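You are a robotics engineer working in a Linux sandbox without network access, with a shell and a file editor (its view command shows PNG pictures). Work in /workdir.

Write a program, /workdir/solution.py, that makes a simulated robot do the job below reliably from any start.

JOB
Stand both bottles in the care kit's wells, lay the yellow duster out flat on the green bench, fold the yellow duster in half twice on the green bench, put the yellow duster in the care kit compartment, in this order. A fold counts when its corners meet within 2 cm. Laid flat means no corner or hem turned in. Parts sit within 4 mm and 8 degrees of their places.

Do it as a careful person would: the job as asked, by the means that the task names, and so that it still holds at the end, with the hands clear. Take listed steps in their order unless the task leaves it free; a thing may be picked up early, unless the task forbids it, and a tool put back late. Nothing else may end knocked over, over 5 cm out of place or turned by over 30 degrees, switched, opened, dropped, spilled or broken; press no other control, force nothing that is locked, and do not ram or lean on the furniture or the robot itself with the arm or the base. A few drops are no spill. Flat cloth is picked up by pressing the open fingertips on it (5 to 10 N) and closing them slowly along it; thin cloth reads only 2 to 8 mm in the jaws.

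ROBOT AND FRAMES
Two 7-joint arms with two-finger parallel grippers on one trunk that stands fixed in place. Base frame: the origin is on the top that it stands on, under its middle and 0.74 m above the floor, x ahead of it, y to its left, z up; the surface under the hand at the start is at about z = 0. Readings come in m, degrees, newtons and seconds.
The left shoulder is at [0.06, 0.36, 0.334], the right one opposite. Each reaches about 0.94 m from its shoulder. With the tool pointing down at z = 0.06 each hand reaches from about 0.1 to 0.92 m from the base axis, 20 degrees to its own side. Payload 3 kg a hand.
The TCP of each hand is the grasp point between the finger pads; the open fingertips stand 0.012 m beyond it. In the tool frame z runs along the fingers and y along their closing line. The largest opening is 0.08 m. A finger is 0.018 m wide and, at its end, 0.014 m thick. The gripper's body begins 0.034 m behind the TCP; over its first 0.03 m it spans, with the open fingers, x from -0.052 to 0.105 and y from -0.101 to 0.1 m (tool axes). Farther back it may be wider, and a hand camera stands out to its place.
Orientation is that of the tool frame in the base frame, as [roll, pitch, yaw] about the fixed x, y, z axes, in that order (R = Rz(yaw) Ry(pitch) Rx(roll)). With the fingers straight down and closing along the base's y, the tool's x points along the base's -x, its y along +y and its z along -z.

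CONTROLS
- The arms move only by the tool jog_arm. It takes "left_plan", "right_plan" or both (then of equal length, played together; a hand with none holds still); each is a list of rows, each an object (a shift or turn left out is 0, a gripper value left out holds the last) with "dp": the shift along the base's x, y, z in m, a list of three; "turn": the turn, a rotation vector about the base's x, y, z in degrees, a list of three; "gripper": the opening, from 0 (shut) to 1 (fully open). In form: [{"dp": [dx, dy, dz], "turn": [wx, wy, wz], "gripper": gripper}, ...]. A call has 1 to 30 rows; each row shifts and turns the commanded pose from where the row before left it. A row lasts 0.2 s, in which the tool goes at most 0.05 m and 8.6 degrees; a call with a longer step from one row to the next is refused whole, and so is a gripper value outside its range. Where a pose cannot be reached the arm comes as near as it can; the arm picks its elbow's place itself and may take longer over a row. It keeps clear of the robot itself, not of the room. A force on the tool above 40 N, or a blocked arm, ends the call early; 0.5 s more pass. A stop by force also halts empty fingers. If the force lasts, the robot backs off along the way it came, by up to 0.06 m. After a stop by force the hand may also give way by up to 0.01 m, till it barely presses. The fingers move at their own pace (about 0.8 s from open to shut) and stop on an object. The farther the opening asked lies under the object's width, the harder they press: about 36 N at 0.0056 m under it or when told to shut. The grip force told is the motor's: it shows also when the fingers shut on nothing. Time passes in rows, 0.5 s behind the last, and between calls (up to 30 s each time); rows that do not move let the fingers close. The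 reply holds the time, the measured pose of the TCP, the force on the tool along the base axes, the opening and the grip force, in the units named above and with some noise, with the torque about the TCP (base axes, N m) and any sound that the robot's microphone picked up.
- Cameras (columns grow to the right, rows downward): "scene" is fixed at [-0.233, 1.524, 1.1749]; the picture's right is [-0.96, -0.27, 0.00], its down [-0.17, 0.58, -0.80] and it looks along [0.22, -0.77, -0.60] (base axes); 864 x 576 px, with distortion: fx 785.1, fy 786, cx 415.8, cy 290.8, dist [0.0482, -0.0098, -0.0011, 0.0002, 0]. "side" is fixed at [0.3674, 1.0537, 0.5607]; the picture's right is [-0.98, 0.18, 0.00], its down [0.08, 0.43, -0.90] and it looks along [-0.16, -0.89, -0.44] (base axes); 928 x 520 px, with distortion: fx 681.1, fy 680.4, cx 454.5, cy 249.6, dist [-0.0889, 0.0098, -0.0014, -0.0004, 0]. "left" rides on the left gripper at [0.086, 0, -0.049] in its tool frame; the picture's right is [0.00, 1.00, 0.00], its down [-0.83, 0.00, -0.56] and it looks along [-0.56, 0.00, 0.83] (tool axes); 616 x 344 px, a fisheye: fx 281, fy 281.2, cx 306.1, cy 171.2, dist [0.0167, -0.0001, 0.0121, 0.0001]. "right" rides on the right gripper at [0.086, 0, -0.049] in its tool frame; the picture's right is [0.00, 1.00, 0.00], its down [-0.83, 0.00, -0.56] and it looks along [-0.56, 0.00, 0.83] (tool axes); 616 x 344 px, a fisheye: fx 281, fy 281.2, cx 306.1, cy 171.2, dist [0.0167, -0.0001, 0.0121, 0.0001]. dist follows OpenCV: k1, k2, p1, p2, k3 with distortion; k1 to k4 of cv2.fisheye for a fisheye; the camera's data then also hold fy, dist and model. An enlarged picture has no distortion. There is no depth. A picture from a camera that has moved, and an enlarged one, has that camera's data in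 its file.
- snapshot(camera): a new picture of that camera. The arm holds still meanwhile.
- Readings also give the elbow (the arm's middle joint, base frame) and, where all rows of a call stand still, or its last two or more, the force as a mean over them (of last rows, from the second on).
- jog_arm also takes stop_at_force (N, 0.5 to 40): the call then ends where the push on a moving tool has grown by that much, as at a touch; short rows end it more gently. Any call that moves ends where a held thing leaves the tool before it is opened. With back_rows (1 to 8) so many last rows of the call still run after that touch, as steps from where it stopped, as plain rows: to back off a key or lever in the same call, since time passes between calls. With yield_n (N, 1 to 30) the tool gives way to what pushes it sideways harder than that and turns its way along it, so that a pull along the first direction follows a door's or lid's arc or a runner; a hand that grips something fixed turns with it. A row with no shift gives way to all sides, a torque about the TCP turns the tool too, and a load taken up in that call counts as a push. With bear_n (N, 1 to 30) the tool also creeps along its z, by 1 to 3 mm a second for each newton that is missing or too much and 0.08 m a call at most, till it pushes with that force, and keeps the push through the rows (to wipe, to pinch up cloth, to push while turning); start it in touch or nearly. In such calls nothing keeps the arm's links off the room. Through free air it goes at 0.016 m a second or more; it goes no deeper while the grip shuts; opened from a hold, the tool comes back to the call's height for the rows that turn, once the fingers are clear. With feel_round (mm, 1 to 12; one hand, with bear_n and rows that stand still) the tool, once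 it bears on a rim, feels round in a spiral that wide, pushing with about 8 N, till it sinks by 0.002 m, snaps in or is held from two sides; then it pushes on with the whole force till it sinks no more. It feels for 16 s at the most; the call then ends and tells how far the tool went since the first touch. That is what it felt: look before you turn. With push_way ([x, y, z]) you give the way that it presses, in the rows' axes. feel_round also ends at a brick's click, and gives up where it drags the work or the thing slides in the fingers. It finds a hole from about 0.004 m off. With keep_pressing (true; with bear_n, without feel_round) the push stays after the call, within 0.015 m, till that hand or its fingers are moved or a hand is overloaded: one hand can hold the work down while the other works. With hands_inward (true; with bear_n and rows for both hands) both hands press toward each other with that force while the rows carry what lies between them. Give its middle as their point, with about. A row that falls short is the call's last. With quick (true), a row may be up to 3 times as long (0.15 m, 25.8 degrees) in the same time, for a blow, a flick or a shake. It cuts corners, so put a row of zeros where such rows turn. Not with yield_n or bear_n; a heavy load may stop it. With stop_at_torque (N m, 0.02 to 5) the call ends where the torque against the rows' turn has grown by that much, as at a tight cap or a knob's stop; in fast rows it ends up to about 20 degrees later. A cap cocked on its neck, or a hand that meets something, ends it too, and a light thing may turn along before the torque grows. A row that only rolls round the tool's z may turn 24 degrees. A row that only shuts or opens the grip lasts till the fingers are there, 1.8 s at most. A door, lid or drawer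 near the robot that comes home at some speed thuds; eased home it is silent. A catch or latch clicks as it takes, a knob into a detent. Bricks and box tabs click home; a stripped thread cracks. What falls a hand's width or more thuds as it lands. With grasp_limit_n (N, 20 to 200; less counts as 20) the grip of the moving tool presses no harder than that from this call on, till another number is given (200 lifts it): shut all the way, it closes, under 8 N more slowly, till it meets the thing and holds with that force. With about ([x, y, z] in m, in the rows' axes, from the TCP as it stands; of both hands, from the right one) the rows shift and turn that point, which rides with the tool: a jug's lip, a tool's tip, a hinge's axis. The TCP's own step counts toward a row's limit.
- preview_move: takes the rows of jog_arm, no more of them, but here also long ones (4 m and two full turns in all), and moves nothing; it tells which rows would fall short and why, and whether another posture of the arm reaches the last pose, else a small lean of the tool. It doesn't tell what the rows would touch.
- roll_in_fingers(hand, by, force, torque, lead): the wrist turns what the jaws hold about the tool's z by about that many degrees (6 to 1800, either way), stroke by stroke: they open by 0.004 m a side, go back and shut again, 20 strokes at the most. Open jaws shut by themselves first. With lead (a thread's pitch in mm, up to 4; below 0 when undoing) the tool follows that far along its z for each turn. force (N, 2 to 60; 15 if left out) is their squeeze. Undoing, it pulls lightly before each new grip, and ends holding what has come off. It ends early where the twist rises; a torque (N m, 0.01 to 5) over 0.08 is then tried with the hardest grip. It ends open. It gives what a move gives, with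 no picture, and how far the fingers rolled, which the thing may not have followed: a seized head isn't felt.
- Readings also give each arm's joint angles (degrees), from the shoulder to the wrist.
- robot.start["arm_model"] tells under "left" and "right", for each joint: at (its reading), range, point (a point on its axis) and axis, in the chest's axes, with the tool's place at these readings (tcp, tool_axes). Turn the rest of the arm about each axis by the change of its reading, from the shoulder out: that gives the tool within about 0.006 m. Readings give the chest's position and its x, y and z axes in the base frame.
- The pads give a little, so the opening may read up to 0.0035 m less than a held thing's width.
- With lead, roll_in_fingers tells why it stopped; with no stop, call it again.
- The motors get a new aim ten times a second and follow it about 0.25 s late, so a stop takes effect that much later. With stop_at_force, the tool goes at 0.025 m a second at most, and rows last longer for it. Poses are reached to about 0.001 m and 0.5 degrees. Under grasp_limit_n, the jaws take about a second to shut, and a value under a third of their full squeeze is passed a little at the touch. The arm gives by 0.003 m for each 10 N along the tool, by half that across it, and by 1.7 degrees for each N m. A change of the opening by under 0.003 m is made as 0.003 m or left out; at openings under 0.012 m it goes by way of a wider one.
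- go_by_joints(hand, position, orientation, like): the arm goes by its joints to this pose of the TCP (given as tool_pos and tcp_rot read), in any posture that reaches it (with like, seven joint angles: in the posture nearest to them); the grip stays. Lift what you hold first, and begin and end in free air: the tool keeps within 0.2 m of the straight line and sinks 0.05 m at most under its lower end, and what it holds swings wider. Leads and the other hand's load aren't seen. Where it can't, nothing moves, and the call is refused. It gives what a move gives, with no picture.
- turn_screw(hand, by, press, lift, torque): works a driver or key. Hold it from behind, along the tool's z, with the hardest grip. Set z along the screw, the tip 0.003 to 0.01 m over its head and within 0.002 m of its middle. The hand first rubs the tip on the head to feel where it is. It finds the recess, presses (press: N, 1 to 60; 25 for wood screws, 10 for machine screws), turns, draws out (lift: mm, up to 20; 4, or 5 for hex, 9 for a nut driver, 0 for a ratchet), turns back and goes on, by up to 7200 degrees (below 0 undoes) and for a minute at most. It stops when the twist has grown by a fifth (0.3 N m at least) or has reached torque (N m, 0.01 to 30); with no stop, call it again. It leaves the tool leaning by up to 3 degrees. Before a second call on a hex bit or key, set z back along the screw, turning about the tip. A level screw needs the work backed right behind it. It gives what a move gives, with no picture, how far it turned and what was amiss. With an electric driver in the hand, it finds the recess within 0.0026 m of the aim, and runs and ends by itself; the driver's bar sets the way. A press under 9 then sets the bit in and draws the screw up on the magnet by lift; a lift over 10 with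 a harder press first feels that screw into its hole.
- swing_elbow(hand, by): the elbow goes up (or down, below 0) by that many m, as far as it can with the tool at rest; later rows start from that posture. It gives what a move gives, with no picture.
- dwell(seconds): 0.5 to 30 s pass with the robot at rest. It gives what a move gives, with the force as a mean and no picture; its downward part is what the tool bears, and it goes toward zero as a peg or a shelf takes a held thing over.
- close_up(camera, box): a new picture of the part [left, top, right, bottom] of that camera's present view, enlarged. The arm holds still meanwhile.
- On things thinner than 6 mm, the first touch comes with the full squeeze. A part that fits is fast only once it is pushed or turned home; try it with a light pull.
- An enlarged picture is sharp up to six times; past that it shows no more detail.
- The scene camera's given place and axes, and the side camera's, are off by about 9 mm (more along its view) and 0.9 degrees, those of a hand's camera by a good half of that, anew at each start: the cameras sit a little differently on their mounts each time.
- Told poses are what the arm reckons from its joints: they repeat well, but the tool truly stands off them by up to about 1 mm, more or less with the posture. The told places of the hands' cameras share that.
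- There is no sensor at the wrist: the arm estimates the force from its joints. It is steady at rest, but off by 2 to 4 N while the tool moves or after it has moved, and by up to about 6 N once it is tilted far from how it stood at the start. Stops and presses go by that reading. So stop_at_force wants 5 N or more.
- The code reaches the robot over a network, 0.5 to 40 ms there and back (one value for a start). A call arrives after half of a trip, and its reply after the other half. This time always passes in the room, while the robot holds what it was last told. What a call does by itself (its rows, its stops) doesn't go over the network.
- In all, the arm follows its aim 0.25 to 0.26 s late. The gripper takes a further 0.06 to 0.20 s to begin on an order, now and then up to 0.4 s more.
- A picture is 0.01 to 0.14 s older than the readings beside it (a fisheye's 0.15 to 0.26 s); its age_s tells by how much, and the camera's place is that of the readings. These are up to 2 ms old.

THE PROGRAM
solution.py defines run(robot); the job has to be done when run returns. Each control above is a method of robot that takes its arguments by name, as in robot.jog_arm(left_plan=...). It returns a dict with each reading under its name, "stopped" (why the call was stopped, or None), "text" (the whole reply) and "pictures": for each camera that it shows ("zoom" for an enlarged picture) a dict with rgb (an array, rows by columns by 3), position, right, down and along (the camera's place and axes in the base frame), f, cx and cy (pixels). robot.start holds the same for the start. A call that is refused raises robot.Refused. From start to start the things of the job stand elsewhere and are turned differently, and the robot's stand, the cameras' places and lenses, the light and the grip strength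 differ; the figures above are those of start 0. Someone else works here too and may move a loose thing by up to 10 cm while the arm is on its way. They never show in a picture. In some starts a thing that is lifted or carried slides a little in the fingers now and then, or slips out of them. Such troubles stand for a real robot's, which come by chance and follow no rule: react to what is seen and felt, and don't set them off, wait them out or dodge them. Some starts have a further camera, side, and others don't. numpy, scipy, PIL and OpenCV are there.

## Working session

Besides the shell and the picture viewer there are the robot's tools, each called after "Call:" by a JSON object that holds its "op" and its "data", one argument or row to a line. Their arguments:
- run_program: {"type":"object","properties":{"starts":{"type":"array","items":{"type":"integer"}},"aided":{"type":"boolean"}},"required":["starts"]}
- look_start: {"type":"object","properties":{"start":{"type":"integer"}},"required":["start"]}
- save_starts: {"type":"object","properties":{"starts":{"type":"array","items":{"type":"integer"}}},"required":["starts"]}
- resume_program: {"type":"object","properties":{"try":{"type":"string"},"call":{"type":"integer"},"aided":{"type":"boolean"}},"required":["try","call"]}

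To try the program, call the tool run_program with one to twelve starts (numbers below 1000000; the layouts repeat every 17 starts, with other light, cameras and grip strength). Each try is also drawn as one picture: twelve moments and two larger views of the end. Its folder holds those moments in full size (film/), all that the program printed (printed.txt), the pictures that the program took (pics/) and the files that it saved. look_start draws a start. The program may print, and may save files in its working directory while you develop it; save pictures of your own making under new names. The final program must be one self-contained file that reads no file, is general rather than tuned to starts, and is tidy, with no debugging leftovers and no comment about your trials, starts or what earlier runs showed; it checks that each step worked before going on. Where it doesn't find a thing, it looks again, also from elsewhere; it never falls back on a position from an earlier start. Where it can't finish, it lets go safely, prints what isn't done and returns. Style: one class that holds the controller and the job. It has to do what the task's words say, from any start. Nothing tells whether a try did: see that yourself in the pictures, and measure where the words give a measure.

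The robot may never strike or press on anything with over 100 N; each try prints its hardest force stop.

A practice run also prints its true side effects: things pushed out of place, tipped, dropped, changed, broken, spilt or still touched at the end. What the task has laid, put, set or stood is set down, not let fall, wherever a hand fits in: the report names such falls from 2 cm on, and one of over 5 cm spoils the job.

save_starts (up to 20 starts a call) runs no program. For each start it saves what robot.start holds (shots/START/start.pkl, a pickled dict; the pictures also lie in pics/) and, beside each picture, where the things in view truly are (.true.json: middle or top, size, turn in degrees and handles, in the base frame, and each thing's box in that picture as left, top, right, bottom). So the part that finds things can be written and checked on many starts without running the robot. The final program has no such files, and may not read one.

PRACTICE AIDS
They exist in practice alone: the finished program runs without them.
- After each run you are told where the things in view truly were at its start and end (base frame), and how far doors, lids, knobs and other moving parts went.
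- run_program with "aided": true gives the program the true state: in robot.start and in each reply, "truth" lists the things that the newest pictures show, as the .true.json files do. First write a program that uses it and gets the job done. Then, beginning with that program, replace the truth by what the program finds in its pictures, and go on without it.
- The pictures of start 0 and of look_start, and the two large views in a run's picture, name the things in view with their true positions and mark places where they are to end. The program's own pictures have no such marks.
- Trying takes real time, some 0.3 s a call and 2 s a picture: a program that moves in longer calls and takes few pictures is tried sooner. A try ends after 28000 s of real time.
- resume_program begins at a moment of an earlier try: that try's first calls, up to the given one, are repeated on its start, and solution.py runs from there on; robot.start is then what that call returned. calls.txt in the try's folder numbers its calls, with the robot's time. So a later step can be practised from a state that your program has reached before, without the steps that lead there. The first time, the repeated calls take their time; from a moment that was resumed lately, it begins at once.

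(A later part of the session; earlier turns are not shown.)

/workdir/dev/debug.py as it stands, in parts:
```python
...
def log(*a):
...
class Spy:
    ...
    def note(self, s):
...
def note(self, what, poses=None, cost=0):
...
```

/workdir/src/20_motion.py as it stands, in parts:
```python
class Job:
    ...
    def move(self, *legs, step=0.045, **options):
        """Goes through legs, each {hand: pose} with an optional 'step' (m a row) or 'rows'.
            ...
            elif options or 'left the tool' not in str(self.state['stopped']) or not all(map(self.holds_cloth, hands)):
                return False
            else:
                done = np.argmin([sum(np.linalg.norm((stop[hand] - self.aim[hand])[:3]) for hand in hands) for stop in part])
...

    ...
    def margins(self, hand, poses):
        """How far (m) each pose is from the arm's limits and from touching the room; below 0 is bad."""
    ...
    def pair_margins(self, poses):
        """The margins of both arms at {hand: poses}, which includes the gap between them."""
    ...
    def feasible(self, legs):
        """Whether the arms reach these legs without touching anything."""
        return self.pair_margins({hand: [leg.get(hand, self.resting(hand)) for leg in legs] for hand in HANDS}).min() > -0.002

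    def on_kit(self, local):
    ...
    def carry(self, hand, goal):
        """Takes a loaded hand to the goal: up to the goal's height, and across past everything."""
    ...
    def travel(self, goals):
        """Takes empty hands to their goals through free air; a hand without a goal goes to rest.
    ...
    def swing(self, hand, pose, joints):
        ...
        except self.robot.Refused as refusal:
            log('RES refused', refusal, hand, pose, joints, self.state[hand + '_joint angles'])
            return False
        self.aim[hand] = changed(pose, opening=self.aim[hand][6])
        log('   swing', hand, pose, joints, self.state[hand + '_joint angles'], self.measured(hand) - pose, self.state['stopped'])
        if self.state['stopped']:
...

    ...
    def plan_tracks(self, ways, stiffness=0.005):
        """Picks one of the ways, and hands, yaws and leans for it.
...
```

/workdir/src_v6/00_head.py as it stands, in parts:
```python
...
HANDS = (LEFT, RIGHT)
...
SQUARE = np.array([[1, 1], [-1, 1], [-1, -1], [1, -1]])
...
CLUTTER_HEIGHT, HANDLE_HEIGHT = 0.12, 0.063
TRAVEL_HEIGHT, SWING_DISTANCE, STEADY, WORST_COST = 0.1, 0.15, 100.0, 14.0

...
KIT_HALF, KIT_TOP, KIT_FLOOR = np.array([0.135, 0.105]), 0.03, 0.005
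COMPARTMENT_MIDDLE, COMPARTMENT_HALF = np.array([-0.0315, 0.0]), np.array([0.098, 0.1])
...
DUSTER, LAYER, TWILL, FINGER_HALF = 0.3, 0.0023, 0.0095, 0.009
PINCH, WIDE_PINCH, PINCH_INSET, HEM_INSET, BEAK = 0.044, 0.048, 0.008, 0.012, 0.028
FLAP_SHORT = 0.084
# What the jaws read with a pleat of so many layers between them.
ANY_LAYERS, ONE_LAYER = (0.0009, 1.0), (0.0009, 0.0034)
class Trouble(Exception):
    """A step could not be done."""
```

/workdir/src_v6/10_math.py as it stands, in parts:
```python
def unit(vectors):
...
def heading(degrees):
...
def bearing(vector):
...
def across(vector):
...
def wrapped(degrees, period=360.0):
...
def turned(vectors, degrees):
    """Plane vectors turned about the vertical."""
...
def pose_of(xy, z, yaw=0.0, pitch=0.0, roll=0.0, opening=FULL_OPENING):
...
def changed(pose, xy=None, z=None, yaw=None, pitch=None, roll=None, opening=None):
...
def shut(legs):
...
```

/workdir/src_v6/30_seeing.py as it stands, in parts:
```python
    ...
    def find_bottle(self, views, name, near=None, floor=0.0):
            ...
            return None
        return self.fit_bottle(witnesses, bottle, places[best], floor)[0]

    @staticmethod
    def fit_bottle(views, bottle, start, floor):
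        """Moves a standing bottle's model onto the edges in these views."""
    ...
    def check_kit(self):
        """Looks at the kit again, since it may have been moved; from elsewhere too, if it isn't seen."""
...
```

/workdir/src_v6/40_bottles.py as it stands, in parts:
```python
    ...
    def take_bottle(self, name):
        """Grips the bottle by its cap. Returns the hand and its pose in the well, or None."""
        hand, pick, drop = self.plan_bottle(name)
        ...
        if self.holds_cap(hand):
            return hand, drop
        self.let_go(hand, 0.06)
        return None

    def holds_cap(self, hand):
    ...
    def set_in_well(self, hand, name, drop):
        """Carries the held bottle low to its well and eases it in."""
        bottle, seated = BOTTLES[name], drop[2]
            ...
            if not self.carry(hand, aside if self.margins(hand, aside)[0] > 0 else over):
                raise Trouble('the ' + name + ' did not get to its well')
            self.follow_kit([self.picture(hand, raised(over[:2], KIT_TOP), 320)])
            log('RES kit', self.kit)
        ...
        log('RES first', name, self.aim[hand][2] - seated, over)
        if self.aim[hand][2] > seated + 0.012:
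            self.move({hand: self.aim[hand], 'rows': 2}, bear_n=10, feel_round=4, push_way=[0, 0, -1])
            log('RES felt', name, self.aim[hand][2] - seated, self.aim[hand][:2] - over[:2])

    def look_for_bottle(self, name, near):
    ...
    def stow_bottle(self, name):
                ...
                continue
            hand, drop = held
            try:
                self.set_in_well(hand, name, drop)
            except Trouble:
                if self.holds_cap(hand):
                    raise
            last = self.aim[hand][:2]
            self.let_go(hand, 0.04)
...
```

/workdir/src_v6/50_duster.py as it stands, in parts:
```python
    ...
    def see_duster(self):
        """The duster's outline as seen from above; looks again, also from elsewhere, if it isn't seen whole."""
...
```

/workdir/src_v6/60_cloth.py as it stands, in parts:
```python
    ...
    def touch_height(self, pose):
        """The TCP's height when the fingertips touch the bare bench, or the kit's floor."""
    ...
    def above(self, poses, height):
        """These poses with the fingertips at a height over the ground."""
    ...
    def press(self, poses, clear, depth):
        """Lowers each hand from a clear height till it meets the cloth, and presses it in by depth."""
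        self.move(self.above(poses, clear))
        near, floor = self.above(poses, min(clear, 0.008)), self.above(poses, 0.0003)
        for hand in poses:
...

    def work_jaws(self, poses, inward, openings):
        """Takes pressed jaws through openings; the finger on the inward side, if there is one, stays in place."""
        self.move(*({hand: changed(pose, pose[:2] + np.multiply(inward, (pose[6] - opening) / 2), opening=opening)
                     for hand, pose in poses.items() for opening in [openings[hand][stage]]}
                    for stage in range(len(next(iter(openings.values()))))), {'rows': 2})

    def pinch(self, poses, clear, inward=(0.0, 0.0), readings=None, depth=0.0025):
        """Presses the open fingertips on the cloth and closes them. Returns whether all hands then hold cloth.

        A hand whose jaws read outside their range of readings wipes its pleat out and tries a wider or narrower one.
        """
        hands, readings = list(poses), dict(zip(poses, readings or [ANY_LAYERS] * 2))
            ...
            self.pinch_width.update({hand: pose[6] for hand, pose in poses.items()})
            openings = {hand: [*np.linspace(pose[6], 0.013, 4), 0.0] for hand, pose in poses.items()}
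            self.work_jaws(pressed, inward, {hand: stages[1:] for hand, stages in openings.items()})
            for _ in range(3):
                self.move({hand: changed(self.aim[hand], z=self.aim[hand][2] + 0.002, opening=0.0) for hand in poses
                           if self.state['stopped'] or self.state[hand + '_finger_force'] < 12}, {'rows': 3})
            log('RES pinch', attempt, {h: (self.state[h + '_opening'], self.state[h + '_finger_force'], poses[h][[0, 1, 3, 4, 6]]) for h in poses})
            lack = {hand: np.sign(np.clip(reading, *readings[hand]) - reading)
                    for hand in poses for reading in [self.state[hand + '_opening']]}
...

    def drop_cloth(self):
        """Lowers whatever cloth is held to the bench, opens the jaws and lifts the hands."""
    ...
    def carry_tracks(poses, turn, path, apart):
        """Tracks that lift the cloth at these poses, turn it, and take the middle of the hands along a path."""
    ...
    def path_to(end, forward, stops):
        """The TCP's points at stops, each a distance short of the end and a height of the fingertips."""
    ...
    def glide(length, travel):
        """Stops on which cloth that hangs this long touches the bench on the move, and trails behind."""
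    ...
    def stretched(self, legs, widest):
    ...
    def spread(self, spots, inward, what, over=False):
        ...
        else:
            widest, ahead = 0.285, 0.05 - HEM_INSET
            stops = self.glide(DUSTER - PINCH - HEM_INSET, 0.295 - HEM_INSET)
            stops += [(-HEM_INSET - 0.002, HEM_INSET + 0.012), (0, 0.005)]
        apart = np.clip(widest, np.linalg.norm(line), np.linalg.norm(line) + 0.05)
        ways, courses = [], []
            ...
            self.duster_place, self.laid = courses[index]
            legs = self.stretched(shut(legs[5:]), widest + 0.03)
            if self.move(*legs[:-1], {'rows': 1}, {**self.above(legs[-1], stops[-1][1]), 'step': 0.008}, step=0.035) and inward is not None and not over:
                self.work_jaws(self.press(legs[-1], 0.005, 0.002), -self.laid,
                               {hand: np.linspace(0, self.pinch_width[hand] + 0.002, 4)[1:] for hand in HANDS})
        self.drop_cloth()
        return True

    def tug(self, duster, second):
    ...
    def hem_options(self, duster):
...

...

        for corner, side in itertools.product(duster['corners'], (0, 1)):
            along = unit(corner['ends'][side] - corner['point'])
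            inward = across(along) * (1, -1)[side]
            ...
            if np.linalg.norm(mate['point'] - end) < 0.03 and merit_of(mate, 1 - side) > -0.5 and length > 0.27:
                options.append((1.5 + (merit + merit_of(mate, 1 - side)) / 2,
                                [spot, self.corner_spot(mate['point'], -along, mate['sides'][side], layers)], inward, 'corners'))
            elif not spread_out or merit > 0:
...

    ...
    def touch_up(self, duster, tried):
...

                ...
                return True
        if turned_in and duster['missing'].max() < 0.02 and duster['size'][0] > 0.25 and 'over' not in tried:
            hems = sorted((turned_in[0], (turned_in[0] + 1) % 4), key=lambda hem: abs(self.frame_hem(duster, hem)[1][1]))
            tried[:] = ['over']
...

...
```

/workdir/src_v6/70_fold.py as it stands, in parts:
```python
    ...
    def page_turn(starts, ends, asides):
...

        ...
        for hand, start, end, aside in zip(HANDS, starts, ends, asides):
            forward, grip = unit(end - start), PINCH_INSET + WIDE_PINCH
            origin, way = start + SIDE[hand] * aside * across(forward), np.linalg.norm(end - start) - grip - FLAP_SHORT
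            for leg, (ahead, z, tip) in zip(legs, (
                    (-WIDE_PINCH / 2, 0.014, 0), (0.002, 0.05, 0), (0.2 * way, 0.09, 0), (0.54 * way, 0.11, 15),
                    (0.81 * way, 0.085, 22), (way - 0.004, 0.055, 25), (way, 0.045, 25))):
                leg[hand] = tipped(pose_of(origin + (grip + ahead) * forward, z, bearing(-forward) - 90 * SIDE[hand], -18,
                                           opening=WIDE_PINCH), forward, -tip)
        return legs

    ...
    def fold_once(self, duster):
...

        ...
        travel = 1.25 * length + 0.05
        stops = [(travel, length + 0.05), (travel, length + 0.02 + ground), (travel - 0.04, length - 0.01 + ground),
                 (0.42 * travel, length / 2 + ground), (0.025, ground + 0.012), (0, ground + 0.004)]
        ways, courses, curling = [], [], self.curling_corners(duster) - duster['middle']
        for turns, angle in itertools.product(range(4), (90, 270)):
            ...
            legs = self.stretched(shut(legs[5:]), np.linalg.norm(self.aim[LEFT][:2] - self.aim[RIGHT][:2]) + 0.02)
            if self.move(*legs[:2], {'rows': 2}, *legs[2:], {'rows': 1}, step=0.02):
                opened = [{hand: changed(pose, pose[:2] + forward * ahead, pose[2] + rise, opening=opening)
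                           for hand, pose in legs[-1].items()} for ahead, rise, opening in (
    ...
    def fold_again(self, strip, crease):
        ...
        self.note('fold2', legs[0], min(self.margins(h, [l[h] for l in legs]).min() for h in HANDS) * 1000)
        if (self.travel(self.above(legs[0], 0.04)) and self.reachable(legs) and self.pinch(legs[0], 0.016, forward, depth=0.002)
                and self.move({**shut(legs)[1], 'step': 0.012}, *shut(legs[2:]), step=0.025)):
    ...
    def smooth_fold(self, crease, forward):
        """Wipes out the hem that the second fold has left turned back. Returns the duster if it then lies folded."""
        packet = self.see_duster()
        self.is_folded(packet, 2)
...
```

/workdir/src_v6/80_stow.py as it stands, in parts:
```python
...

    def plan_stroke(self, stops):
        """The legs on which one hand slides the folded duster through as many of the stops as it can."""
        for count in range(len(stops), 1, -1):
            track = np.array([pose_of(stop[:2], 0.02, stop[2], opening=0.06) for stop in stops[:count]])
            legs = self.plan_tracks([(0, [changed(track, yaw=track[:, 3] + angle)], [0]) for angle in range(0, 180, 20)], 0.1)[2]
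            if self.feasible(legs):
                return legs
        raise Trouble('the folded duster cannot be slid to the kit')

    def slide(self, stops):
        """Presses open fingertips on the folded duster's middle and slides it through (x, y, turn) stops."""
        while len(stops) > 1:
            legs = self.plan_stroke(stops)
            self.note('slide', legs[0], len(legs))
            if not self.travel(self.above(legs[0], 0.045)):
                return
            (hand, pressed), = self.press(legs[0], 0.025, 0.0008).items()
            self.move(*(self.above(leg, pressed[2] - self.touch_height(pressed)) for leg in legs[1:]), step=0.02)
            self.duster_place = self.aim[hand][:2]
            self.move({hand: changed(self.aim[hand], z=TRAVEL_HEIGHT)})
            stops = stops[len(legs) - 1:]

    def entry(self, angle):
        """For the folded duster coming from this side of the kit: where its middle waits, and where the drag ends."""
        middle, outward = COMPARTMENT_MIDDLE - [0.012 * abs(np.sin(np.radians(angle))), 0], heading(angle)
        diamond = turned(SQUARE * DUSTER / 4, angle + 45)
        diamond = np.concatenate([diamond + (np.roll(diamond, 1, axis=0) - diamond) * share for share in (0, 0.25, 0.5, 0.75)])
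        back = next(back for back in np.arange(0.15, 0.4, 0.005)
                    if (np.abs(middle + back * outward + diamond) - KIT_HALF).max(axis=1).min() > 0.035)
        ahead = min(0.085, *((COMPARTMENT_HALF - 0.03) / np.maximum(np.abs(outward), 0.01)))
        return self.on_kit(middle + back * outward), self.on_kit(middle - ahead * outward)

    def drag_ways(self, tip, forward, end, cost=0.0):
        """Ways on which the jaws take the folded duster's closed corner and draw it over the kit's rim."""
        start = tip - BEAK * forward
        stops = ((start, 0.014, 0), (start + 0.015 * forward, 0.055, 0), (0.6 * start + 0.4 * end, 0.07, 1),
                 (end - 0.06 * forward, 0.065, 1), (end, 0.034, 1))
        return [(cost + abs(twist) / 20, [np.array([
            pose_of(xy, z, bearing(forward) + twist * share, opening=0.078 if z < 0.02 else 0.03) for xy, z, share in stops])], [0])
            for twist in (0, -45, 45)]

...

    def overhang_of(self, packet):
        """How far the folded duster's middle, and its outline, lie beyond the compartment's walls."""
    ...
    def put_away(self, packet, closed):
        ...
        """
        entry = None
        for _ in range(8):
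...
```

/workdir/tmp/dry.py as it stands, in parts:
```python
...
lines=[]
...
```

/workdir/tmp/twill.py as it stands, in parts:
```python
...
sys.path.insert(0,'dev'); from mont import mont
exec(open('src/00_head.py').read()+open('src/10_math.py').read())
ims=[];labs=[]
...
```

Call:
{"op": "resume_program", "data": {
  "try": "054_start13",
  "call": 266,
  "aided": true
}}

```text
start 13: the program ran to its end; ended at 463 s after 21 calls; force stops 5, the hardest at 40 N; side effects: none; picture: runs/072_start13/film.png
truly, at the start (base frame, m): wooden care kit middle [0.302, -0.543, 0.015], turned -167.0 degrees; white polish bottle middle [0.425, -0.246, 0.057], turned 151.0 degrees; yellow oil bottle middle [0.258, -0.317, 0.049], turned -66.0 degrees; yellow duster middle [0.426, 0.201, 0.023], its own corners [[0.376, 0.192, 0.001], [0.466, 0.11, 0.001], [0.397, 0.157, 0.022], [0.382, 0.324, 0.001]], 18% lying open; green bench top [0.338, -0.09, 0.0], turned 90.0 degrees; care kit compartment top [0.333, -0.536, 0.005], turned -167.0 degrees; hand brush middle [0.67, -0.11, 0.039], turned -86.0 degrees; small enamel tin middle [0.675, 0.3, 0.036], turned -120.0 degrees; wood stain tin middle [0.66, 0.41, 0.059], turned -80.0 degrees
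truly, at the end (base frame, m): wooden care kit middle [0.304, -0.544, 0.015], turned -167.0 degrees; white polish bottle middle [0.217, -0.612, 0.062], turned 151.0 degrees; yellow oil bottle middle [0.196, -0.52, 0.054], turned -76.0 degrees; yellow duster middle [0.346, -0.523, 0.019], its own corners [[0.341, -0.443, 0.019], [0.348, -0.432, 0.03], [0.337, -0.436, 0.026], [0.341, -0.438, 0.021]], 20% lying open; green bench top [0.338, -0.09, 0.0], turned 90.0 degrees; care kit compartment top [0.335, -0.537, 0.005], turned -167.0 degrees; wood stain tin middle [0.66, 0.41, 0.059], turned -80.0 degrees; small enamel tin middle [0.675, 0.3, 0.036], turned -120.0 degrees
```

```bash
cd /workdir; python3 dev/lg.py 'runs/072_start*' 'RES|!!|touch' 900; python3 dev/mont.py 4 480 'runs/072_start13/g*.jpg' 'runs/072_start13/n0[23].jpg'
```

```text
=== 072_start13
RES RESULT before d01 d23 d12 d30 d02 d13 [ 9. 9. 5. 10. 8. 9.] [0.164 0.165] 0.95
RES note 1 before 0 0.286 0.27 call 2 rt 6
RES carry 5.809135510529572 255 4.166348887744163 [{'right': ([ 0.356, 0.094, 0.014, 48.307, 0. , 0. , 0.078])}, {'right': ([ 0.356, 0.094, 0.1 , 48.307, 0. , 0. , 0.03 ])}, {'right': ([ 0.35 , -0.053, 0.183, 2.119, 0. , 0. , 0.03 ])}, {'right': ([ 0.345, -0.201, 0.262, -44.068, 0. , 0. , 0.03 ])}, {'right': ([ 0.34 , -0.353, 0.262, -91.655, 0. , 18. , 0.03 ])}, {'right': ([ 0.34 , -0.353, 0.247, -91.655, 0. , 18. , 0.03 ])}, {'right': ([ 0.338, -0.423, 0.212, -91.655, 0. , 18. , 0.03 ])}, {'right': ([ 0.336, -0.483, 0.157, -91.655, 0. , 18. , 0.03 ])}, {'right': ([ 0.334, -0.533, 0.092, -91.655, 0. , 18. , 0.03 ])}, {'right': ([ 0.333, -0.573, 0.052, -91.655, 0. , 18. , 0.03 ])}, {'right': ([ 0.332, -0.608, 0.034, -91.655, -10. , 18. , 0.03 ])}]
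RES note 2 carry 5.8 0.286 0.27 call 2 rt 6
touch {'right': np.float64(0.0008)}
RES pinch 0 {'right': (0.0044, 45.2, ([ 0.356, 0.094, 48.307, 0. , 0.078]))}
RES glance 1 hang [[0.31, -0.164, 0.116], [0.325, -0.164, 0.082], [0.315, -0.165, 0.093], [0.314, -0.162, 0.103]] [0.0041] [([ 0.345, -0.201, 0.262])]
RES glance 2 over [[0.329, -0.304, 0.101], [0.332, -0.324, 0.067], [0.327, -0.323, 0.079], [0.33, -0.308, 0.089]] [0.0041] [([ 0.34 , -0.353, 0.247])]
RES RESULT PUT d01 d23 d12 d30 d02 d13 [17. 7. 12. 5. 11. 13.] [0.156 0.168] 0.76
RES note 3 PUT 0 0.221 0.2 call 21 rt 166
RES overhang [np.float64(-0.08781726387238241), np.float64(0.004149975965283562)]
```

View /workdir/tmp/a.png

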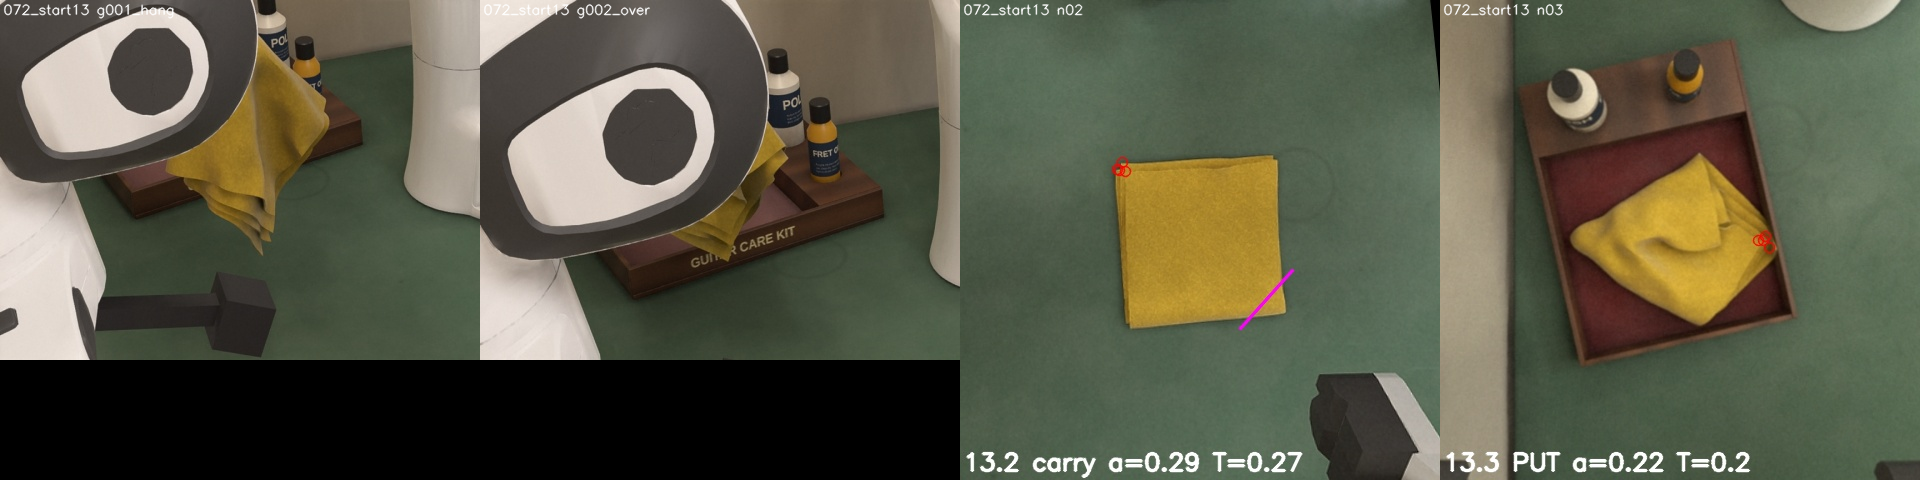

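```bash
cd /workdir; grep -h "left the tool" -B1 runs/0*/log.txt | grep "^  #" | awk '{print}' | cut -c1-190 | awk '{n++; if ($0 ~ /o=0\.0(1[6-9]|2)/) print "CAP", $0} END {print n}' | head; grep -H "MOVED.*bottle.* [0-9][0-9]$" runs/0*/log.txt | cut -c1-150 | head -20; grep -c "left the tool" runs/06[58]*/log.txt | tr '\n' ' '
```

```text
43
runs/017_start12/log.txt:RES MOVED white polish bottle [0.463, -0.16, 0.057] [0.485, -0.386, 0.02] 90
runs/017_start5/log.txt:RES MOVED white polish bottle [0.498, -0.243, 0.057] [0.426, -0.363, 0.02] 90
runs/017_start5/log.txt:RES MOVED white polish bottle [0.426, -0.363, 0.02] [0.438, -0.372, 0.02] 90
runs/017_start5/log.txt:RES MOVED white polish bottle [0.438, -0.372, 0.02] [0.412, -0.444, 0.02] 90
runs/068_start0/log.txt:RES MOVED yellow oil bottle [0.476, -0.467, 0.079] [0.333, -0.451, 0.02] 90
runs/068_start0/log.txt:RES MOVED yellow oil bottle [0.333, -0.451, 0.02] [0.262, -0.419, 0.02] 90
runs/065_start0/log.txt:0 runs/065_start1/log.txt:1 runs/065_start12/log.txt:0 runs/065_start15/log.txt:1 runs/065_start2/log.txt:0 runs/065_start3/log.txt:0 runs/065_start4/log.txt:1 runs/065_start5/log.txt:1 runs/065_start6/log.txt:1 runs/065_start7/log.txt:0 runs/065_start8/log.txt:1 runs/065_start9/log.txt:0 runs/068_start0/log.txt:0 runs/068_start1/log.txt:0 runs/068_start10/log.txt:0 runs/068_start11/log.txt:0 runs/068_start14/log.txt:0 runs/068_start15/log.txt:0 runs/068_start2/log.txt:1 runs/068_start3/log.txt:0 runs/068_start4/log.txt:0 runs/068_start7/log.txt:0 runs/068_start8/log.txt:0 runs/068_start9/log.txt:0 
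```

```bash
cd /workdir; cp -r src src_v7; python3 - <<'E'
def sub(path, old, new):
    s=open(path).read(); assert s.count(old)==1,(path,old,s.count(old)); open(path,'w').write(s.replace(old,new))
sub('src/00_head.py',"PINCH, WIDE_PINCH, PINCH_INSET, HEM_INSET, BEAK = 0.044, 0.048, 0.008, 0.012, 0.028\n",
"PINCH, HEM_INSET, BEAK = 0.044, 0.012, 0.028\n"
"END_PINCH, END_GRIP, END_TILT = 0.06, 0.056, 1.6\n")
sub('src/00_head.py',"# What the jaws read","""# Stops of the hands with a hanging duster: how far short of their goal, and how high the fingertips are.
SHAKE = ((0.18, 0.33), (0.02, 0.33))
LANDING = ((0.283, 0.28), (0.213, 0.25), (0.143, 0.2), (0.088, 0.145), (0.053, 0.095), (0.023, 0.055), (-0.014, 0.024))
# What the jaws read""")
sub('src/20_motion.py',"""            log('RES refused', refusal, hand, pose, joints, self.state[hand + '_joint angles'])
            return False
""","""            log('RES refused', refusal, hand, pose, joints, self.state[hand + '_joint angles'])
            line = np.linspace(self.aim[hand], changed(pose, opening=self.aim[hand][6]), 12)
            return self.pair_margins({hand: line}).min() > 0 and self.move({hand: line[-1]})
""")
sub('src/30_seeing.py',"""        return self.fit_bottle(witnesses, bottle, places[best], floor)[0]
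""","""        fits = [self.fit_bottle(witnesses, bottle, places[best], floor)]
        if near is not None and np.linalg.norm(places[best] - near) < 0.025:
            place, strength = self.fit_bottle(witnesses, bottle, near, floor)
            fits.append((place, 1.15 * strength))
        log('   bottle fits', near, fits)
        return max(fits, key=lambda fit: fit[1])[0]
""")
sub('src/40_bottles.py','''Returns the hand and its pose in the well, or None."""''','''Returns the hand and its poses here and in the well, or None."""''')
sub('src/40_bottles.py',"            return hand, drop\n","            return hand, pick, drop\n")
sub('src/40_bottles.py','''"""Carries the held bottle low to its well and eases it in."""''','''"""Carries the held bottle low to its well and eases it in. Returns whether it went in."""''')
sub('src/40_bottles.py',"""                raise Trouble('the ' + name + ' did not get to its well')
""","""                return False
""")
sub('src/40_bottles.py',"""        if self.aim[hand][2] > seated + 0.012:
            self.move({hand: self.aim[hand], 'rows': 2}, bear_n=10, feel_round=4, push_way=[0, 0, -1])
            log('RES felt', name, self.aim[hand][2] - seated, self.aim[hand][:2] - over[:2])
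""","""        for width in (4, 12):
            if self.aim[hand][2] > seated + 0.012 and self.holds_cap(hand):
                self.move({hand: self.aim[hand], 'rows': 2}, bear_n=10, feel_round=width, push_way=[0, 0, -1])
                log('RES felt', name, self.aim[hand][2] - seated, self.aim[hand][:2] - over[:2])
        return self.aim[hand][2] < seated + 0.012

    def set_back(self, hand, pick):
        \"\"\"Stands the held bottle where it was taken from.\"\"\"
        self.carry(hand, changed(pick, z=self.aim[hand][2] + 0.01, opening=0.0))
        self.move({hand: changed(self.aim[hand], z=pick[2] - 0.003)}, step=0.005, stop_at_force=6)
""")
sub('src/40_bottles.py',"""            hand, drop = held
            try:
                self.set_in_well(hand, name, drop)
            except Trouble:
                if self.holds_cap(hand):
                    raise
""","""            hand, pick, drop = held
            if not self.set_in_well(hand, name, drop) and self.holds_cap(hand):
                self.set_back(hand, pick)
""")
# cloth
sub('src/60_cloth.py',"self.above(poses, min(clear, 0.008)), self.above(poses, 0.0003)","self.above(poses, min(clear, 0.008)), self.above(poses, min(0.0003, 0.0028 - depth))")
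sub('src/60_cloth.py','''    def work_jaws(self, poses, inward, openings):
        """Takes pressed jaws through openings; the finger on the inward side, if there is one, stays in place."""
        self.move(*({hand: changed(pose, pose[:2] + np.multiply(inward, (pose[6] - opening) / 2), opening=opening)
                     for hand, pose in poses.items() for opening in [openings[hand][stage]]}
                    for stage in range(len(next(iter(openings.values()))))), {'rows': 2})

    def pinch(self, poses, clear, inward=(0.0, 0.0), readings=None, depth=0.0025):''','''    def work_jaws(self, poses, inward, openings):
        """Takes pressed jaws through openings; the finger on the inward side, if there is one, stays in place.

        Without one the hands still creep a little, so that the robot doesn't wait for the jaws at each opening.
        """
        slides = {hand: 0.05 * heading(pose[3] + 90) if inward is None else inward / 2 for hand, pose in poses.items()}
        self.move(*({hand: changed(pose, pose[:2] + slides[hand] * (pose[6] - opening), opening=opening)
                     for hand, pose in poses.items() for opening in [openings[hand][stage]]}
                    for stage in range(len(next(iter(openings.values()))))), {'rows': 4})

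    def pinch(self, poses, clear, inward=None, readings=None, depth=0.0025):''')
sub('src/60_cloth.py',"[*np.linspace(pose[6], 0.013, 4), 0.0]","[*np.linspace(pose[6], 0.013, 5), 0.0]")
sub('src/60_cloth.py',"""                self.move({hand: changed(self.aim[hand], z=self.aim[hand][2] + 0.002, opening=0.0) for hand in poses
                           if self.state['stopped'] or self.state[hand + '_finger_force'] < 12}, {'rows': 3})
""","""                self.move({hand: changed(self.aim[hand], z=self.aim[hand][2] + 0.002, opening=0.0) for hand in poses
                           if self.state['stopped'] or (self.state[hand + '_finger_force'] < 12
                                                        and self.state[hand + '_opening'] > 0.004)}, {'rows': 3})
""")
sub('src/60_cloth.py',"""                                   for leg in legs] for hand in HANDS})
""","""                                   for leg in legs] for hand in HANDS}, SMOOTH)
""")
sub('src/00_head.py',"TRAVEL_HEIGHT, SWING_DISTANCE, STEADY, WORST_COST = 0.1, 0.15, 100.0, 14.0","TRAVEL_HEIGHT, SWING_DISTANCE, SMOOTH, STEADY, WORST_COST = 0.1, 0.15, 0.03, 100.0, 14.0")
sub('src/60_cloth.py',"""            widest, ahead = 0.285, 0.05 - HEM_INSET
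            stops = self.glide(DUSTER - PINCH - HEM_INSET, 0.295 - HEM_INSET)
            stops += [(-HEM_INSET - 0.002, HEM_INSET + 0.012), (0, 0.005)]
""","""            widest, ahead, stops = 0.285, 0.05 - HEM_INSET, [*SHAKE, *LANDING, (0, 0.005)]
""")
sub('src/60_cloth.py',"""            legs = self.stretched(shut(legs[5:]), widest + 0.03)
            if self.move(*legs[:-1], {'rows': 1}, {**self.above(legs[-1], stops[-1][1]), 'step': 0.008}, step=0.035) and inward is not None and not over:
                self.work_jaws(self.press(legs[-1], 0.005, 0.002), -self.laid,
                               {hand: np.linspace(0, self.pinch_width[hand] + 0.002, 4)[1:] for hand in HANDS})
        self.drop_cloth()
        return True
""","""            legs = self.stretched(shut(legs[4:]), widest + 0.03)
            if inward is None:
                self.move(*legs[1:-1], {'rows': 1}, {**self.above(legs[-1], stops[-1][1]), 'step': 0.008}, step=0.035)
            elif self.shake_out(legs[:2]) and self.land(legs[2:]) and not over:
                self.work_jaws(self.press(legs[-1], 0.005, 0.002), -self.laid,
                               {hand: np.linspace(0, self.pinch_width[hand] + 0.002, 4)[1:] for hand in HANDS})
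        self.drop_cloth()
        return True

    def shake_out(self, legs):
        \"\"\"Swings the hanging duster between two legs, so that turned hems and corners fly open.\"\"\"
        self.shakes = getattr(self, 'shakes', self.robot.id) + 1
        log('RES shake', self.shakes % 3)
        if self.shakes % 3 == 0:
            return self.move(legs[0])
        return self.move(legs[0]) and self.move(*legs[::-1] * 3, {'rows': 10}, step=0.081, quick=True)

    def land(self, legs):
        \"\"\"Lays the hanging duster down briskly, so that its hem flies back and doesn't turn under.\"\"\"
        clock = self.state['clock']
        ok = (self.move({**legs[0], 'step': 0.04}, {'rows': 1}, *legs[1:-1], step=0.1, quick=True)
                and self.move({**self.above(legs[-1], 0.005), 'step': 0.008}))
        log('RES land', ok, round(self.state['clock'] - clock, 1), [self.state[h + '_opening'] for h in HANDS])
        return ok
""")
sub('src/60_cloth.py',"""                options.append((1.5 + (merit + merit_of(mate, 1 - side)) / 2,
""","""                options.append((1.5 + (merit + merit_of(mate, 1 - side)) / 2 + spread_out * whole(along),
""")
sub('src/60_cloth.py',"""        for corner, side in itertools.product(duster['corners'], (0, 1)):
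""","""        def whole(along):
            return np.clip((np.ptp(duster['quad'] @ along) - np.ptp(duster['quad'] @ across(along))) / 0.02, -0.8, 0.8)

        for corner, side in itertools.product(duster['corners'], (0, 1)):
""")
sub('src/60_cloth.py',"""        if turned_in and duster['missing'].max() < 0.02 and duster['size'][0] > 0.25 and 'over' not in tried:
""","""        if 0 and turned_in and duster['missing'].max() < 0.02 and duster['size'][0] > 0.25 and 'over' not in tried:
""")
# folds
sub('src/70_fold.py',"forward, grip = unit(end - start), PINCH_INSET + WIDE_PINCH","forward, grip = unit(end - start), END_GRIP")
sub('src/70_fold.py',"(-WIDE_PINCH / 2, 0.014, 0)","(-END_PINCH / 2, 0.014, END_TILT)")
sub('src/70_fold.py',"opening=WIDE_PINCH), forward, -tip)","opening=END_PINCH), forward, -tip)")
sub('src/70_fold.py',"forward, depth=0.002)","forward, depth=0.0038)")
sub('src/70_fold.py',"""        stops = [(travel, length + 0.05), (travel, length + 0.02 + ground), (travel - 0.04, length - 0.01 + ground),
                 (0.42 * travel, length / 2 + ground), (0.025, ground + 0.012), (0, ground + 0.004)]
""","""        stops = [(short, height + ground) for short, height in (
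            (travel, length + 0.045), (travel, length + 0.016), (travel - 0.07, length - 0.02),
            (travel - 0.13, length - 0.07), (travel - 0.165, 0.03), (0.025, 0.012), (0, 0.004))]
""")
sub('src/70_fold.py',"""            if self.move(*legs[:2], {'rows': 2}, *legs[2:], {'rows': 1}, step=0.02):
""","""            if (self.move({**legs[0], 'step': 0.02}, {'rows': 3}, *legs[1:-1], step=0.1, quick=True)
                    and self.move(legs[-1], {'rows': 1}, step=0.02)):
""")
# stow
s=open('src/80_stow.py').read()
a=s.index("    def plan_stroke"); b=s.index("    def overhang_of")
new='''    def plan_stroke(self, stops):
        """The legs on which one hand slides the folded duster through as many of the stops as it can, or None."""
        for count in range(len(stops), 1, -1):
            track = np.array([pose_of(stop[:2], 0.02, stop[2], opening=0.06) for stop in stops[:count]])
            legs = self.plan_tracks([(0, [changed(track, yaw=track[:, 3] + angle)], [0]) for angle in range(0, 180, 20)], 0.1)[2]
            if self.feasible(legs):
                return legs
        return None

    def slide(self, stops):
        """Presses open fingertips on the folded duster's middle and slides it through (x, y, turn) stops.

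        Returns through how many degrees it was turned.
        """
        done = 0
        while done < len(stops) - 1:
            legs = self.plan_stroke(stops[done:])
            if legs is None or not self.travel(self.above(legs[0], 0.045)):
                break
            self.note('slide', legs[0], len(legs))
            (hand, pressed), = self.press(legs[0], 0.025, 0.0008).items()
            self.move(*(self.above(leg, pressed[2] - self.touch_height(pressed)) for leg in legs[1:]), step=0.02)
            self.duster_place = self.aim[hand][:2]
            self.move({hand: changed(self.aim[hand], z=TRAVEL_HEIGHT)})
            done += len(legs) - 1
        return stops[done, 2]

    def entry(self, angle):
        """For the folded duster coming from this side of the kit: where its middle waits, and where the drag ends."""
        middle, outward = COMPARTMENT_MIDDLE - [0.012 * abs(np.sin(np.radians(angle))), 0], heading(angle)
        diamond = turned(SQUARE * DUSTER / 4, angle + 45)
        diamond = np.concatenate([diamond + (np.roll(diamond, 1, axis=0) - diamond) * share for share in (0, 0.25, 0.5, 0.75)])
        back = next(back for back in np.arange(0.15, 0.4, 0.005)
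                    if (np.abs(middle + back * outward + diamond) - KIT_HALF).max(axis=1).min() > 0.035)
        ahead = min(0.085, *((COMPARTMENT_HALF - 0.03) / np.maximum(np.abs(outward), 0.01)))
        return self.on_kit(middle + back * outward), self.on_kit(middle - ahead * outward)

    @staticmethod
    def drag_ways(tip, forward, end, cost=0.0):
        """Ways on which the jaws take the folded duster's closed corner and draw it over the kit's rim."""
        start = tip - BEAK * forward
        stops = ((start, 0.014, 0), (start + 0.015 * forward, 0.055, 0), (0.6 * start + 0.4 * end, 0.07, 1),
                 (end - 0.06 * forward, 0.065, 1), (end, 0.034, 1))
        return [(cost + abs(twist) / 20, [np.array([
            pose_of(xy, z, bearing(forward) + twist * share, opening=0.078 if z < 0.02 else 0.03) for xy, z, share in stops])], [0])
            for twist in (0, -45, 45)]

    def lift_ways(self, tip, closed):
        """Ways on which the folded duster hangs by its closed corner, and is trailed down into the compartment."""
        pose, ways = pose_of(tip - BEAK * closed, 0.014, bearing(closed), opening=0.078), []
        for angle, stretch in itertools.product(range(60, 301, 15), (1.0, 0.85)):
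            forward = -heading(angle + self.kit[2])
            path = self.path_to(self.entry(angle)[1], forward, [(stretch * short, height) for short, height in (
                (0.33, 0.24), (0.32, 0.205), (0.25, 0.165), (0.16, 0.11), (0.06, 0.055), (0, 0.022))])
            turn = wrapped(bearing(forward) - bearing(closed))
            track, = self.carry_tracks([pose], turn, path, None)
            track[1:, 6] = 0.03
            ways.append((abs(wrapped(angle - 45, 90)) / 30 + abs(turn) / 120 + 30 * (1 - stretch) + 3 * (abs(angle - 180) > 90),
                         [track], [0]))
        return ways

    def plan_entry(self, packet, closed):
        """The stops of the slide and the end of the drag that get the duster into the kit, or None."""
        ways, courses = [], []
        for angle, farther in itertools.product(range(90, 271, 15), (0.0, 0.1)):
            forward, (waiting, end) = -heading(angle + self.kit[2]), self.entry(angle)
            waiting = waiting - farther * forward
            cost, stops = self.slide_way(packet, waiting, wrapped(bearing(forward) - bearing(closed)))
            if cost < 4:
                cost += abs(wrapped(angle - 45, 90)) / 30 + 10 * farther
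                ways += self.drag_ways(waiting + 0.113 * forward, forward, end, cost)
                courses += [(stops, end)] * 3
        cost, index, legs = self.plan_tracks(ways, 0.02)
        log('RES entry', round(cost, 1), index is not None and courses[index][1])
        return courses[index] if cost < WORST_COST else None

    def draw_in(self, ways):
        """Takes the folded duster by its closed corner and brings it into the compartment on the best of these ways."""
        cost, _, legs = self.plan_tracks(ways, 0.02)
        self.note('drag', legs[0], cost)
        if cost < 2 * WORST_COST and self.travel(self.above(legs[0], 0.045)) and self.pinch(legs[0], 0.012, depth=0.0):
            if self.move({**shut(legs)[1], 'step': 0.012}, *shut(legs[2:]), step=0.018):
                self.duster_place = self.on_kit(COMPARTMENT_MIDDLE)
        self.drop_cloth()

'''
s=s[:a]+new+s[b:]
a=s.index("        entry = None"); b=s.index("            packet = self.see_duster()")
s=s[:a]+'''        entry, slides = None, 0
        for _ in range(8):
            tip = max(packet['frame'], key=lambda corner: corner @ closed)
            closed = unit(tip - packet['middle'])
            middle, outline = self.overhang_of(packet)
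            log('RES overhang', round(middle, 3), round(outline, 3))
            if outline < -0.002:
                return True
            if middle < -0.03:
                turn = wrapped(self.kit[2] - bearing(packet['frame'][1] - packet['frame'][0]), 90)
                self.slide(np.linspace([*packet['middle'], 0], [*self.on_kit(COMPARTMENT_MIDDLE), turn], 3))
            elif entry and np.linalg.norm(packet['middle'] - entry[0][-1, :2]) < 0.03 and closed @ unit(entry[1] - tip) > 0.93:
                self.draw_in(self.drag_ways(tip, closed, entry[1]))
            else:
                self.check_kit()
                entry, slides = self.plan_entry(packet, closed) if slides < 3 else None, slides + 1
                if entry:
                    closed = turned(closed, self.slide(entry[0]))
                else:
                    self.draw_in(self.lift_ways(tip, closed))
'''+s[b:]
open('src/80_stow.py','w').write(s)
E
dev/build.sh dev/e_all.py; cat tmp/dry.py dev/fake.py
```

```text
1919 solution.py
from off import *
import solution, traceback
class Stop(Exception): pass
lines=[]
solution.log=lambda *a: lines.append(' '.join(str(x) for x in a))
def stub(j,D):
    def travel(goals):
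        for h in HANDS:
            j.aim[h]=goals.get(h,j.resting(h)); j.robot.r.s[h+'_tool_pos']=j.aim[h][:3].tolist(); j.robot.r.s[h+'_tcp_rot']=rotation_of(j.aim[h]).as_euler('xyz',degrees=True).tolist()
        return True
    j.travel=travel; j.reachable=lambda legs:True; n=[0]
    def see():
        n[0]+=1
        if n[0]>1: raise Stop
        return D
    j.see_duster=see; j.note=lambda what,poses=None,cost=0: lines.append(f'NOTE {what} {cost:.1f}')
if __name__=='__main__':
  for f in [f for g in sys.argv[1:] for f in sorted(glob.glob('/workdir/runs/'+g+'.pkl'))]:
    j,D,d=loadn(f); stub(j,D); lines.clear(); t=time.time()
    try:
        j.laid=np.array([1.,0]); j.fold_once(j.lay_flat())
    except Stop: pass
    except Exception: traceback.print_exc()
    print(f[14:-4],round(D['area'],2),' | '.join(l for l in lines if l.startswith(('NOTE','  merits','RES wipe','RES fold1','  option')))[:260].replace('np.float32','').replace('np.float64',''),round(time.time()-t,1))
"""a kinematic stand-in for the robot: replays a picture, to catch slips of the pen offline"""
import sys,os,pickle,numpy as np
from scipy.spatial.transform import Rotation
class Fake:
    Refused=Exception
    def __init__(s,start):
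        s.start=start; s.s={k:v for k,v in start.items() if k!='pictures'}; s.rows=0
    def jog_arm(s,**kw):
        st=dict(s.s); st['stopped']=None; st['text']='clock'
        for h in ('left','right'):
            if h+'_plan' in kw:
                assert 1<=len(kw[h+'_plan'])<=30
                p=np.array(st[h+'_tool_pos']); r=Rotation.from_euler('xyz',st[h+'_tcp_rot'],degrees=True)
                for row in kw[h+'_plan']:
                    assert np.linalg.norm(row['dp'])<=0.05 and np.linalg.norm(row['turn'])<=8.6,row
                    p=p+row['dp']; r=Rotation.from_rotvec(row['turn'],degrees=True)*r
                    st[h+'_opening']=max(row['gripper']*0.08,0.002)
                st[h+'_tool_pos']=p.round(4).tolist(); st[h+'_tcp_rot']=r.as_euler('xyz',degrees=True).tolist(); n=len(kw[h+'_plan'])
        st['clock']+=0.2*n+0.5; s.s=st
        return st
```

```bash
cd /workdir; python3 - <<'E'
s=open('dev/fake.py').read()
s=s.replace("assert np.linalg.norm(row['dp'])<=0.05 and np.linalg.norm(row['turn'])<=8.6,row","q=3 if kw.get('quick') else 1\n                    assert np.linalg.norm(row['dp'])<=0.05*q and np.linalg.norm(row['turn'])<=8.6*q,row")
s=s.replace("        st['clock']+=","        if kw.get('quick'): print('   quick',[(round(np.linalg.norm(r['dp'])*1000),round(np.linalg.norm(r['turn']))) for r in kw['left_plan']])\n        st['clock']+=")
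open('dev/fake.py','w').write(s)
E
cd tmp; timeout 200 python3 dry.py '068_start15/n0[59]' '068_start8/n1[89]' '068_start2/n1[05]' & 
cat > dry3.py <<'E'
from dry import *
for f,cl in (('068_start8/n24',(1,1)),):
    j,D,d=loadn('/workdir/runs/'+f+'.pkl'); stub(j,D); lines.clear(); t=time.time(); j.check_kit=lambda:None
    j.see_duster=lambda: (_ for _ in ()).throw(Stop())
    try: j.put_away(D,np.array(cl,float))
    except Stop: pass
    print([l for l in lines if l.startswith(('NOTE','RES'))],time.time()-t)
j,D,d=loadn('/workdir/runs/068_start8/n21.pkl'); stub(j,D); lines.clear()
j.fold_again(D,np.array([0,1.])); print([l for l in lines if l.startswith(('NOTE','RES'))])
E
timeout 200 python3 dry3.py; wait
```

```text
['RES overhang 0.271 0.379', 'RES entry 83.7 [ 0.303 -0.505]', 'NOTE drag 38.9'] 1.0201654434204102
['NOTE fold2 2.0', "RES pinch 0 {'left': (0.002, 0.0, array([  0.537,   0.083, -89.169, -17.995,   0.06 ])), 'right': (0.002, 0.0, array([  0.539,  -0.033,  90.208, -17.995,   0.06 ]))}"]
068_start15/n05 0.36   merits 0 [] [-0.8 -0.8 -0.7 -1.3 -1.1] | NOTE hang 2.0 0.2
   quick [(80, 0), (80, 0), (80, 0), (80, 0), (80, 0), (80, 0), (80, 0), (80, 0), (80, 0), (80, 0), (80, 0), (80, 0), (0, 0), (0, 0), (0, 0), (0, 0), (0, 0), (0, 0), (0, 0), (0, 0), (0, 0), (0, 0)]
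   quick [(38, 6), (38, 6), (38, 6), (0, 0), (76, 0), (86, 0), (78, 0), (61, 18), (50, 0), (48, 10)]
068_start15/n09 0.35   merits 0 [((0.4), 'hem'), ((-0.1), 'hem')] [ 0.4 -0.6 -1.4 -0.4 -1.6 -1.3  0.1] |   option hem 8.29 (array([0.345, 0.18 ]), array([-1.,  0.])) | NOTE hem 8.3 2.7
068_start8/n18 1.06   option tug 4.8 [0.305 0.311 0.305 0.311] [1.101 0.78  0.755 1.124] 0.04120041257603532 | NOTE tug 4.8 0.2
   quick [(15, 0), (15, 0), (0, 0), (0, 0), (0, 0), (79, 0), (78, 0), (51, 0), (36, 0)]
068_start8/n19 1.1 NOTE fold1 4.4 | RES fold1 [0.39 0.03] [0. 1.] curling [[ 0.206 -0.136]
 [ 0.517  0.178]] laid [1. 0.] 0.0011259608419749156 1.1
068_start2/n10 1.02   option tug 4.83 [0.313 0.292 0.313 0.292] [0.944 0.97  0.927 0.984] 0.05609312744086167 | NOTE tug 4.8 0.1
068_start2/n15 1.03   option tug 12.76 [0.299 0.295 0.299 0.295] [1.22  1.684 0.912 0.942] 0.04040774221257323 | NOTE tug 12.8 0.1
```

```bash
cd /workdir/tmp; cat > tr4.py <<'E'
from off import *
for f in ('068_start8/n24',sorted(glob.glob('/workdir/runs/065_start3/n*.pkl'))[-1][14:-4]):
  j,d,D=loadn('/workdir/runs/'+f+'.pkl')
  m=j.strip_place(0.31)-[0.08,0]
  for closed in (unit([1,1.]),unit([1,-1.])):
    ways=j.lift_ways(m+0.115*closed,closed); out=[]
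    for i,w in enumerate(ways):
        c,_,legs=j.plan_tracks([w],0.02); h=list(legs[0])[0]
        out.append((round(c,1),60+15*(i//2),i%2,h,round(w[0],1),np.round(1000*j.margins(h,[l[h] for l in legs])).astype(int).tolist(),[l[h][3:6].round().astype(int).tolist() for l in legs[4::2]]))
    for o in sorted(out)[:4]: print(f,*o)
E
python3 tr4.py
```

```text
068_start8/n24 38.7 270 1 right 6.6 [16, 35, 39, 18, 21, 9, 23, 19, 16, -15] [[120, 45, -18], [120, 0, -18], [120, -30, -18]]
068_start8/n24 41.6 285 0 right 4.8 [16, 35, 40, 63, 13, 20, 38, 29, 12, -22] [[135, 32, -18], [135, 0, -18], [135, -30, -18]]
068_start8/n24 44.2 285 1 right 9.3 [16, 35, 40, 42, 17, 23, 57, 16, 10, -22] [[135, 0, -18], [135, 0, -18], [135, -30, -18]]
068_start8/n24 56.2 300 0 right 4.4 [16, 35, 41, 68, 16, 21, 39, 37, 8, -37] [[150, 0, 0], [150, 0, 0], [150, -30, -18]]
068_start8/n24 15.6 300 0 right 4.9 [24, 25, 56, 89, 10, 15, 50, 47, 21, 3] [[-30, 10, 0], [-30, 10, 0], [-30, 45, 0]]
068_start8/n24 16.7 285 0 right 5.5 [17, 25, 22, 33, 12, 11, 42, 29, 13, 5] [[-45, -30, 18], [-45, 0, 18], [-45, 32, 18]]
068_start8/n24 19.6 285 1 right 10.0 [17, 19, 35, 44, 12, 18, 30, 26, 30, 5] [[-45, -10, 0], [-45, 0, 0], [-45, 45, 0]]
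068_start8/n24 20.1 300 1 right 9.4 [24, 25, 56, 90, 35, 39, 64, 25, 22, 3] [[-30, 10, 0], [-30, 10, 0], [-30, 45, 0]]
065_start3/n30 25.9 105 0 left 2.1 [22, 14, 41, 67, 37, 37, 53, 14, 11, 5] [[-82, 0, 0], [-82, 0, 0], [-82, 0, 18]]
065_start3/n30 29.1 120 0 left 1.4 [22, 22, 55, 75, 17, 21, 24, 7, 10, 5] [[-67, 10, 0], [-67, -10, 0], [-67, -20, 18]]
065_start3/n30 30.6 105 1 left 6.6 [22, 14, 41, 68, 54, 56, 26, 20, 11, 5] [[-82, 0, 0], [-82, 0, 0], [-82, -10, 18]]
065_start3/n30 33.5 90 0 left 2.7 [22, 14, 41, 68, 69, 59, 55, 37, 18, -3] [[-97, 0, 0], [-97, 0, 0], [-97, -10, 18]]
065_start3/n30 24.3 105 0 left 1.3 [36, 27, 46, 68, 37, 37, 53, 14, 11, 5] [[-82, 0, 0], [-82, 0, 0], [-82, 0, 18]]
065_start3/n30 27.5 120 0 left 0.7 [36, 56, 73, 76, 17, 21, 24, 7, 10, 5] [[-67, 10, 0], [-67, -10, 0], [-67, -20, 18]]
065_start3/n30 29.0 105 1 left 5.8 [36, 27, 47, 70, 54, 56, 26, 20, 11, 5] [[-82, 0, 0], [-82, 0, 0], [-82, -10, 18]]
065_start3/n30 31.9 90 0 left 1.9 [36, 27, 47, 69, 69, 59, 55, 37, 18, -3] [[-97, 0, 0], [-97, 0, 0], [-97, -10, 18]]
```

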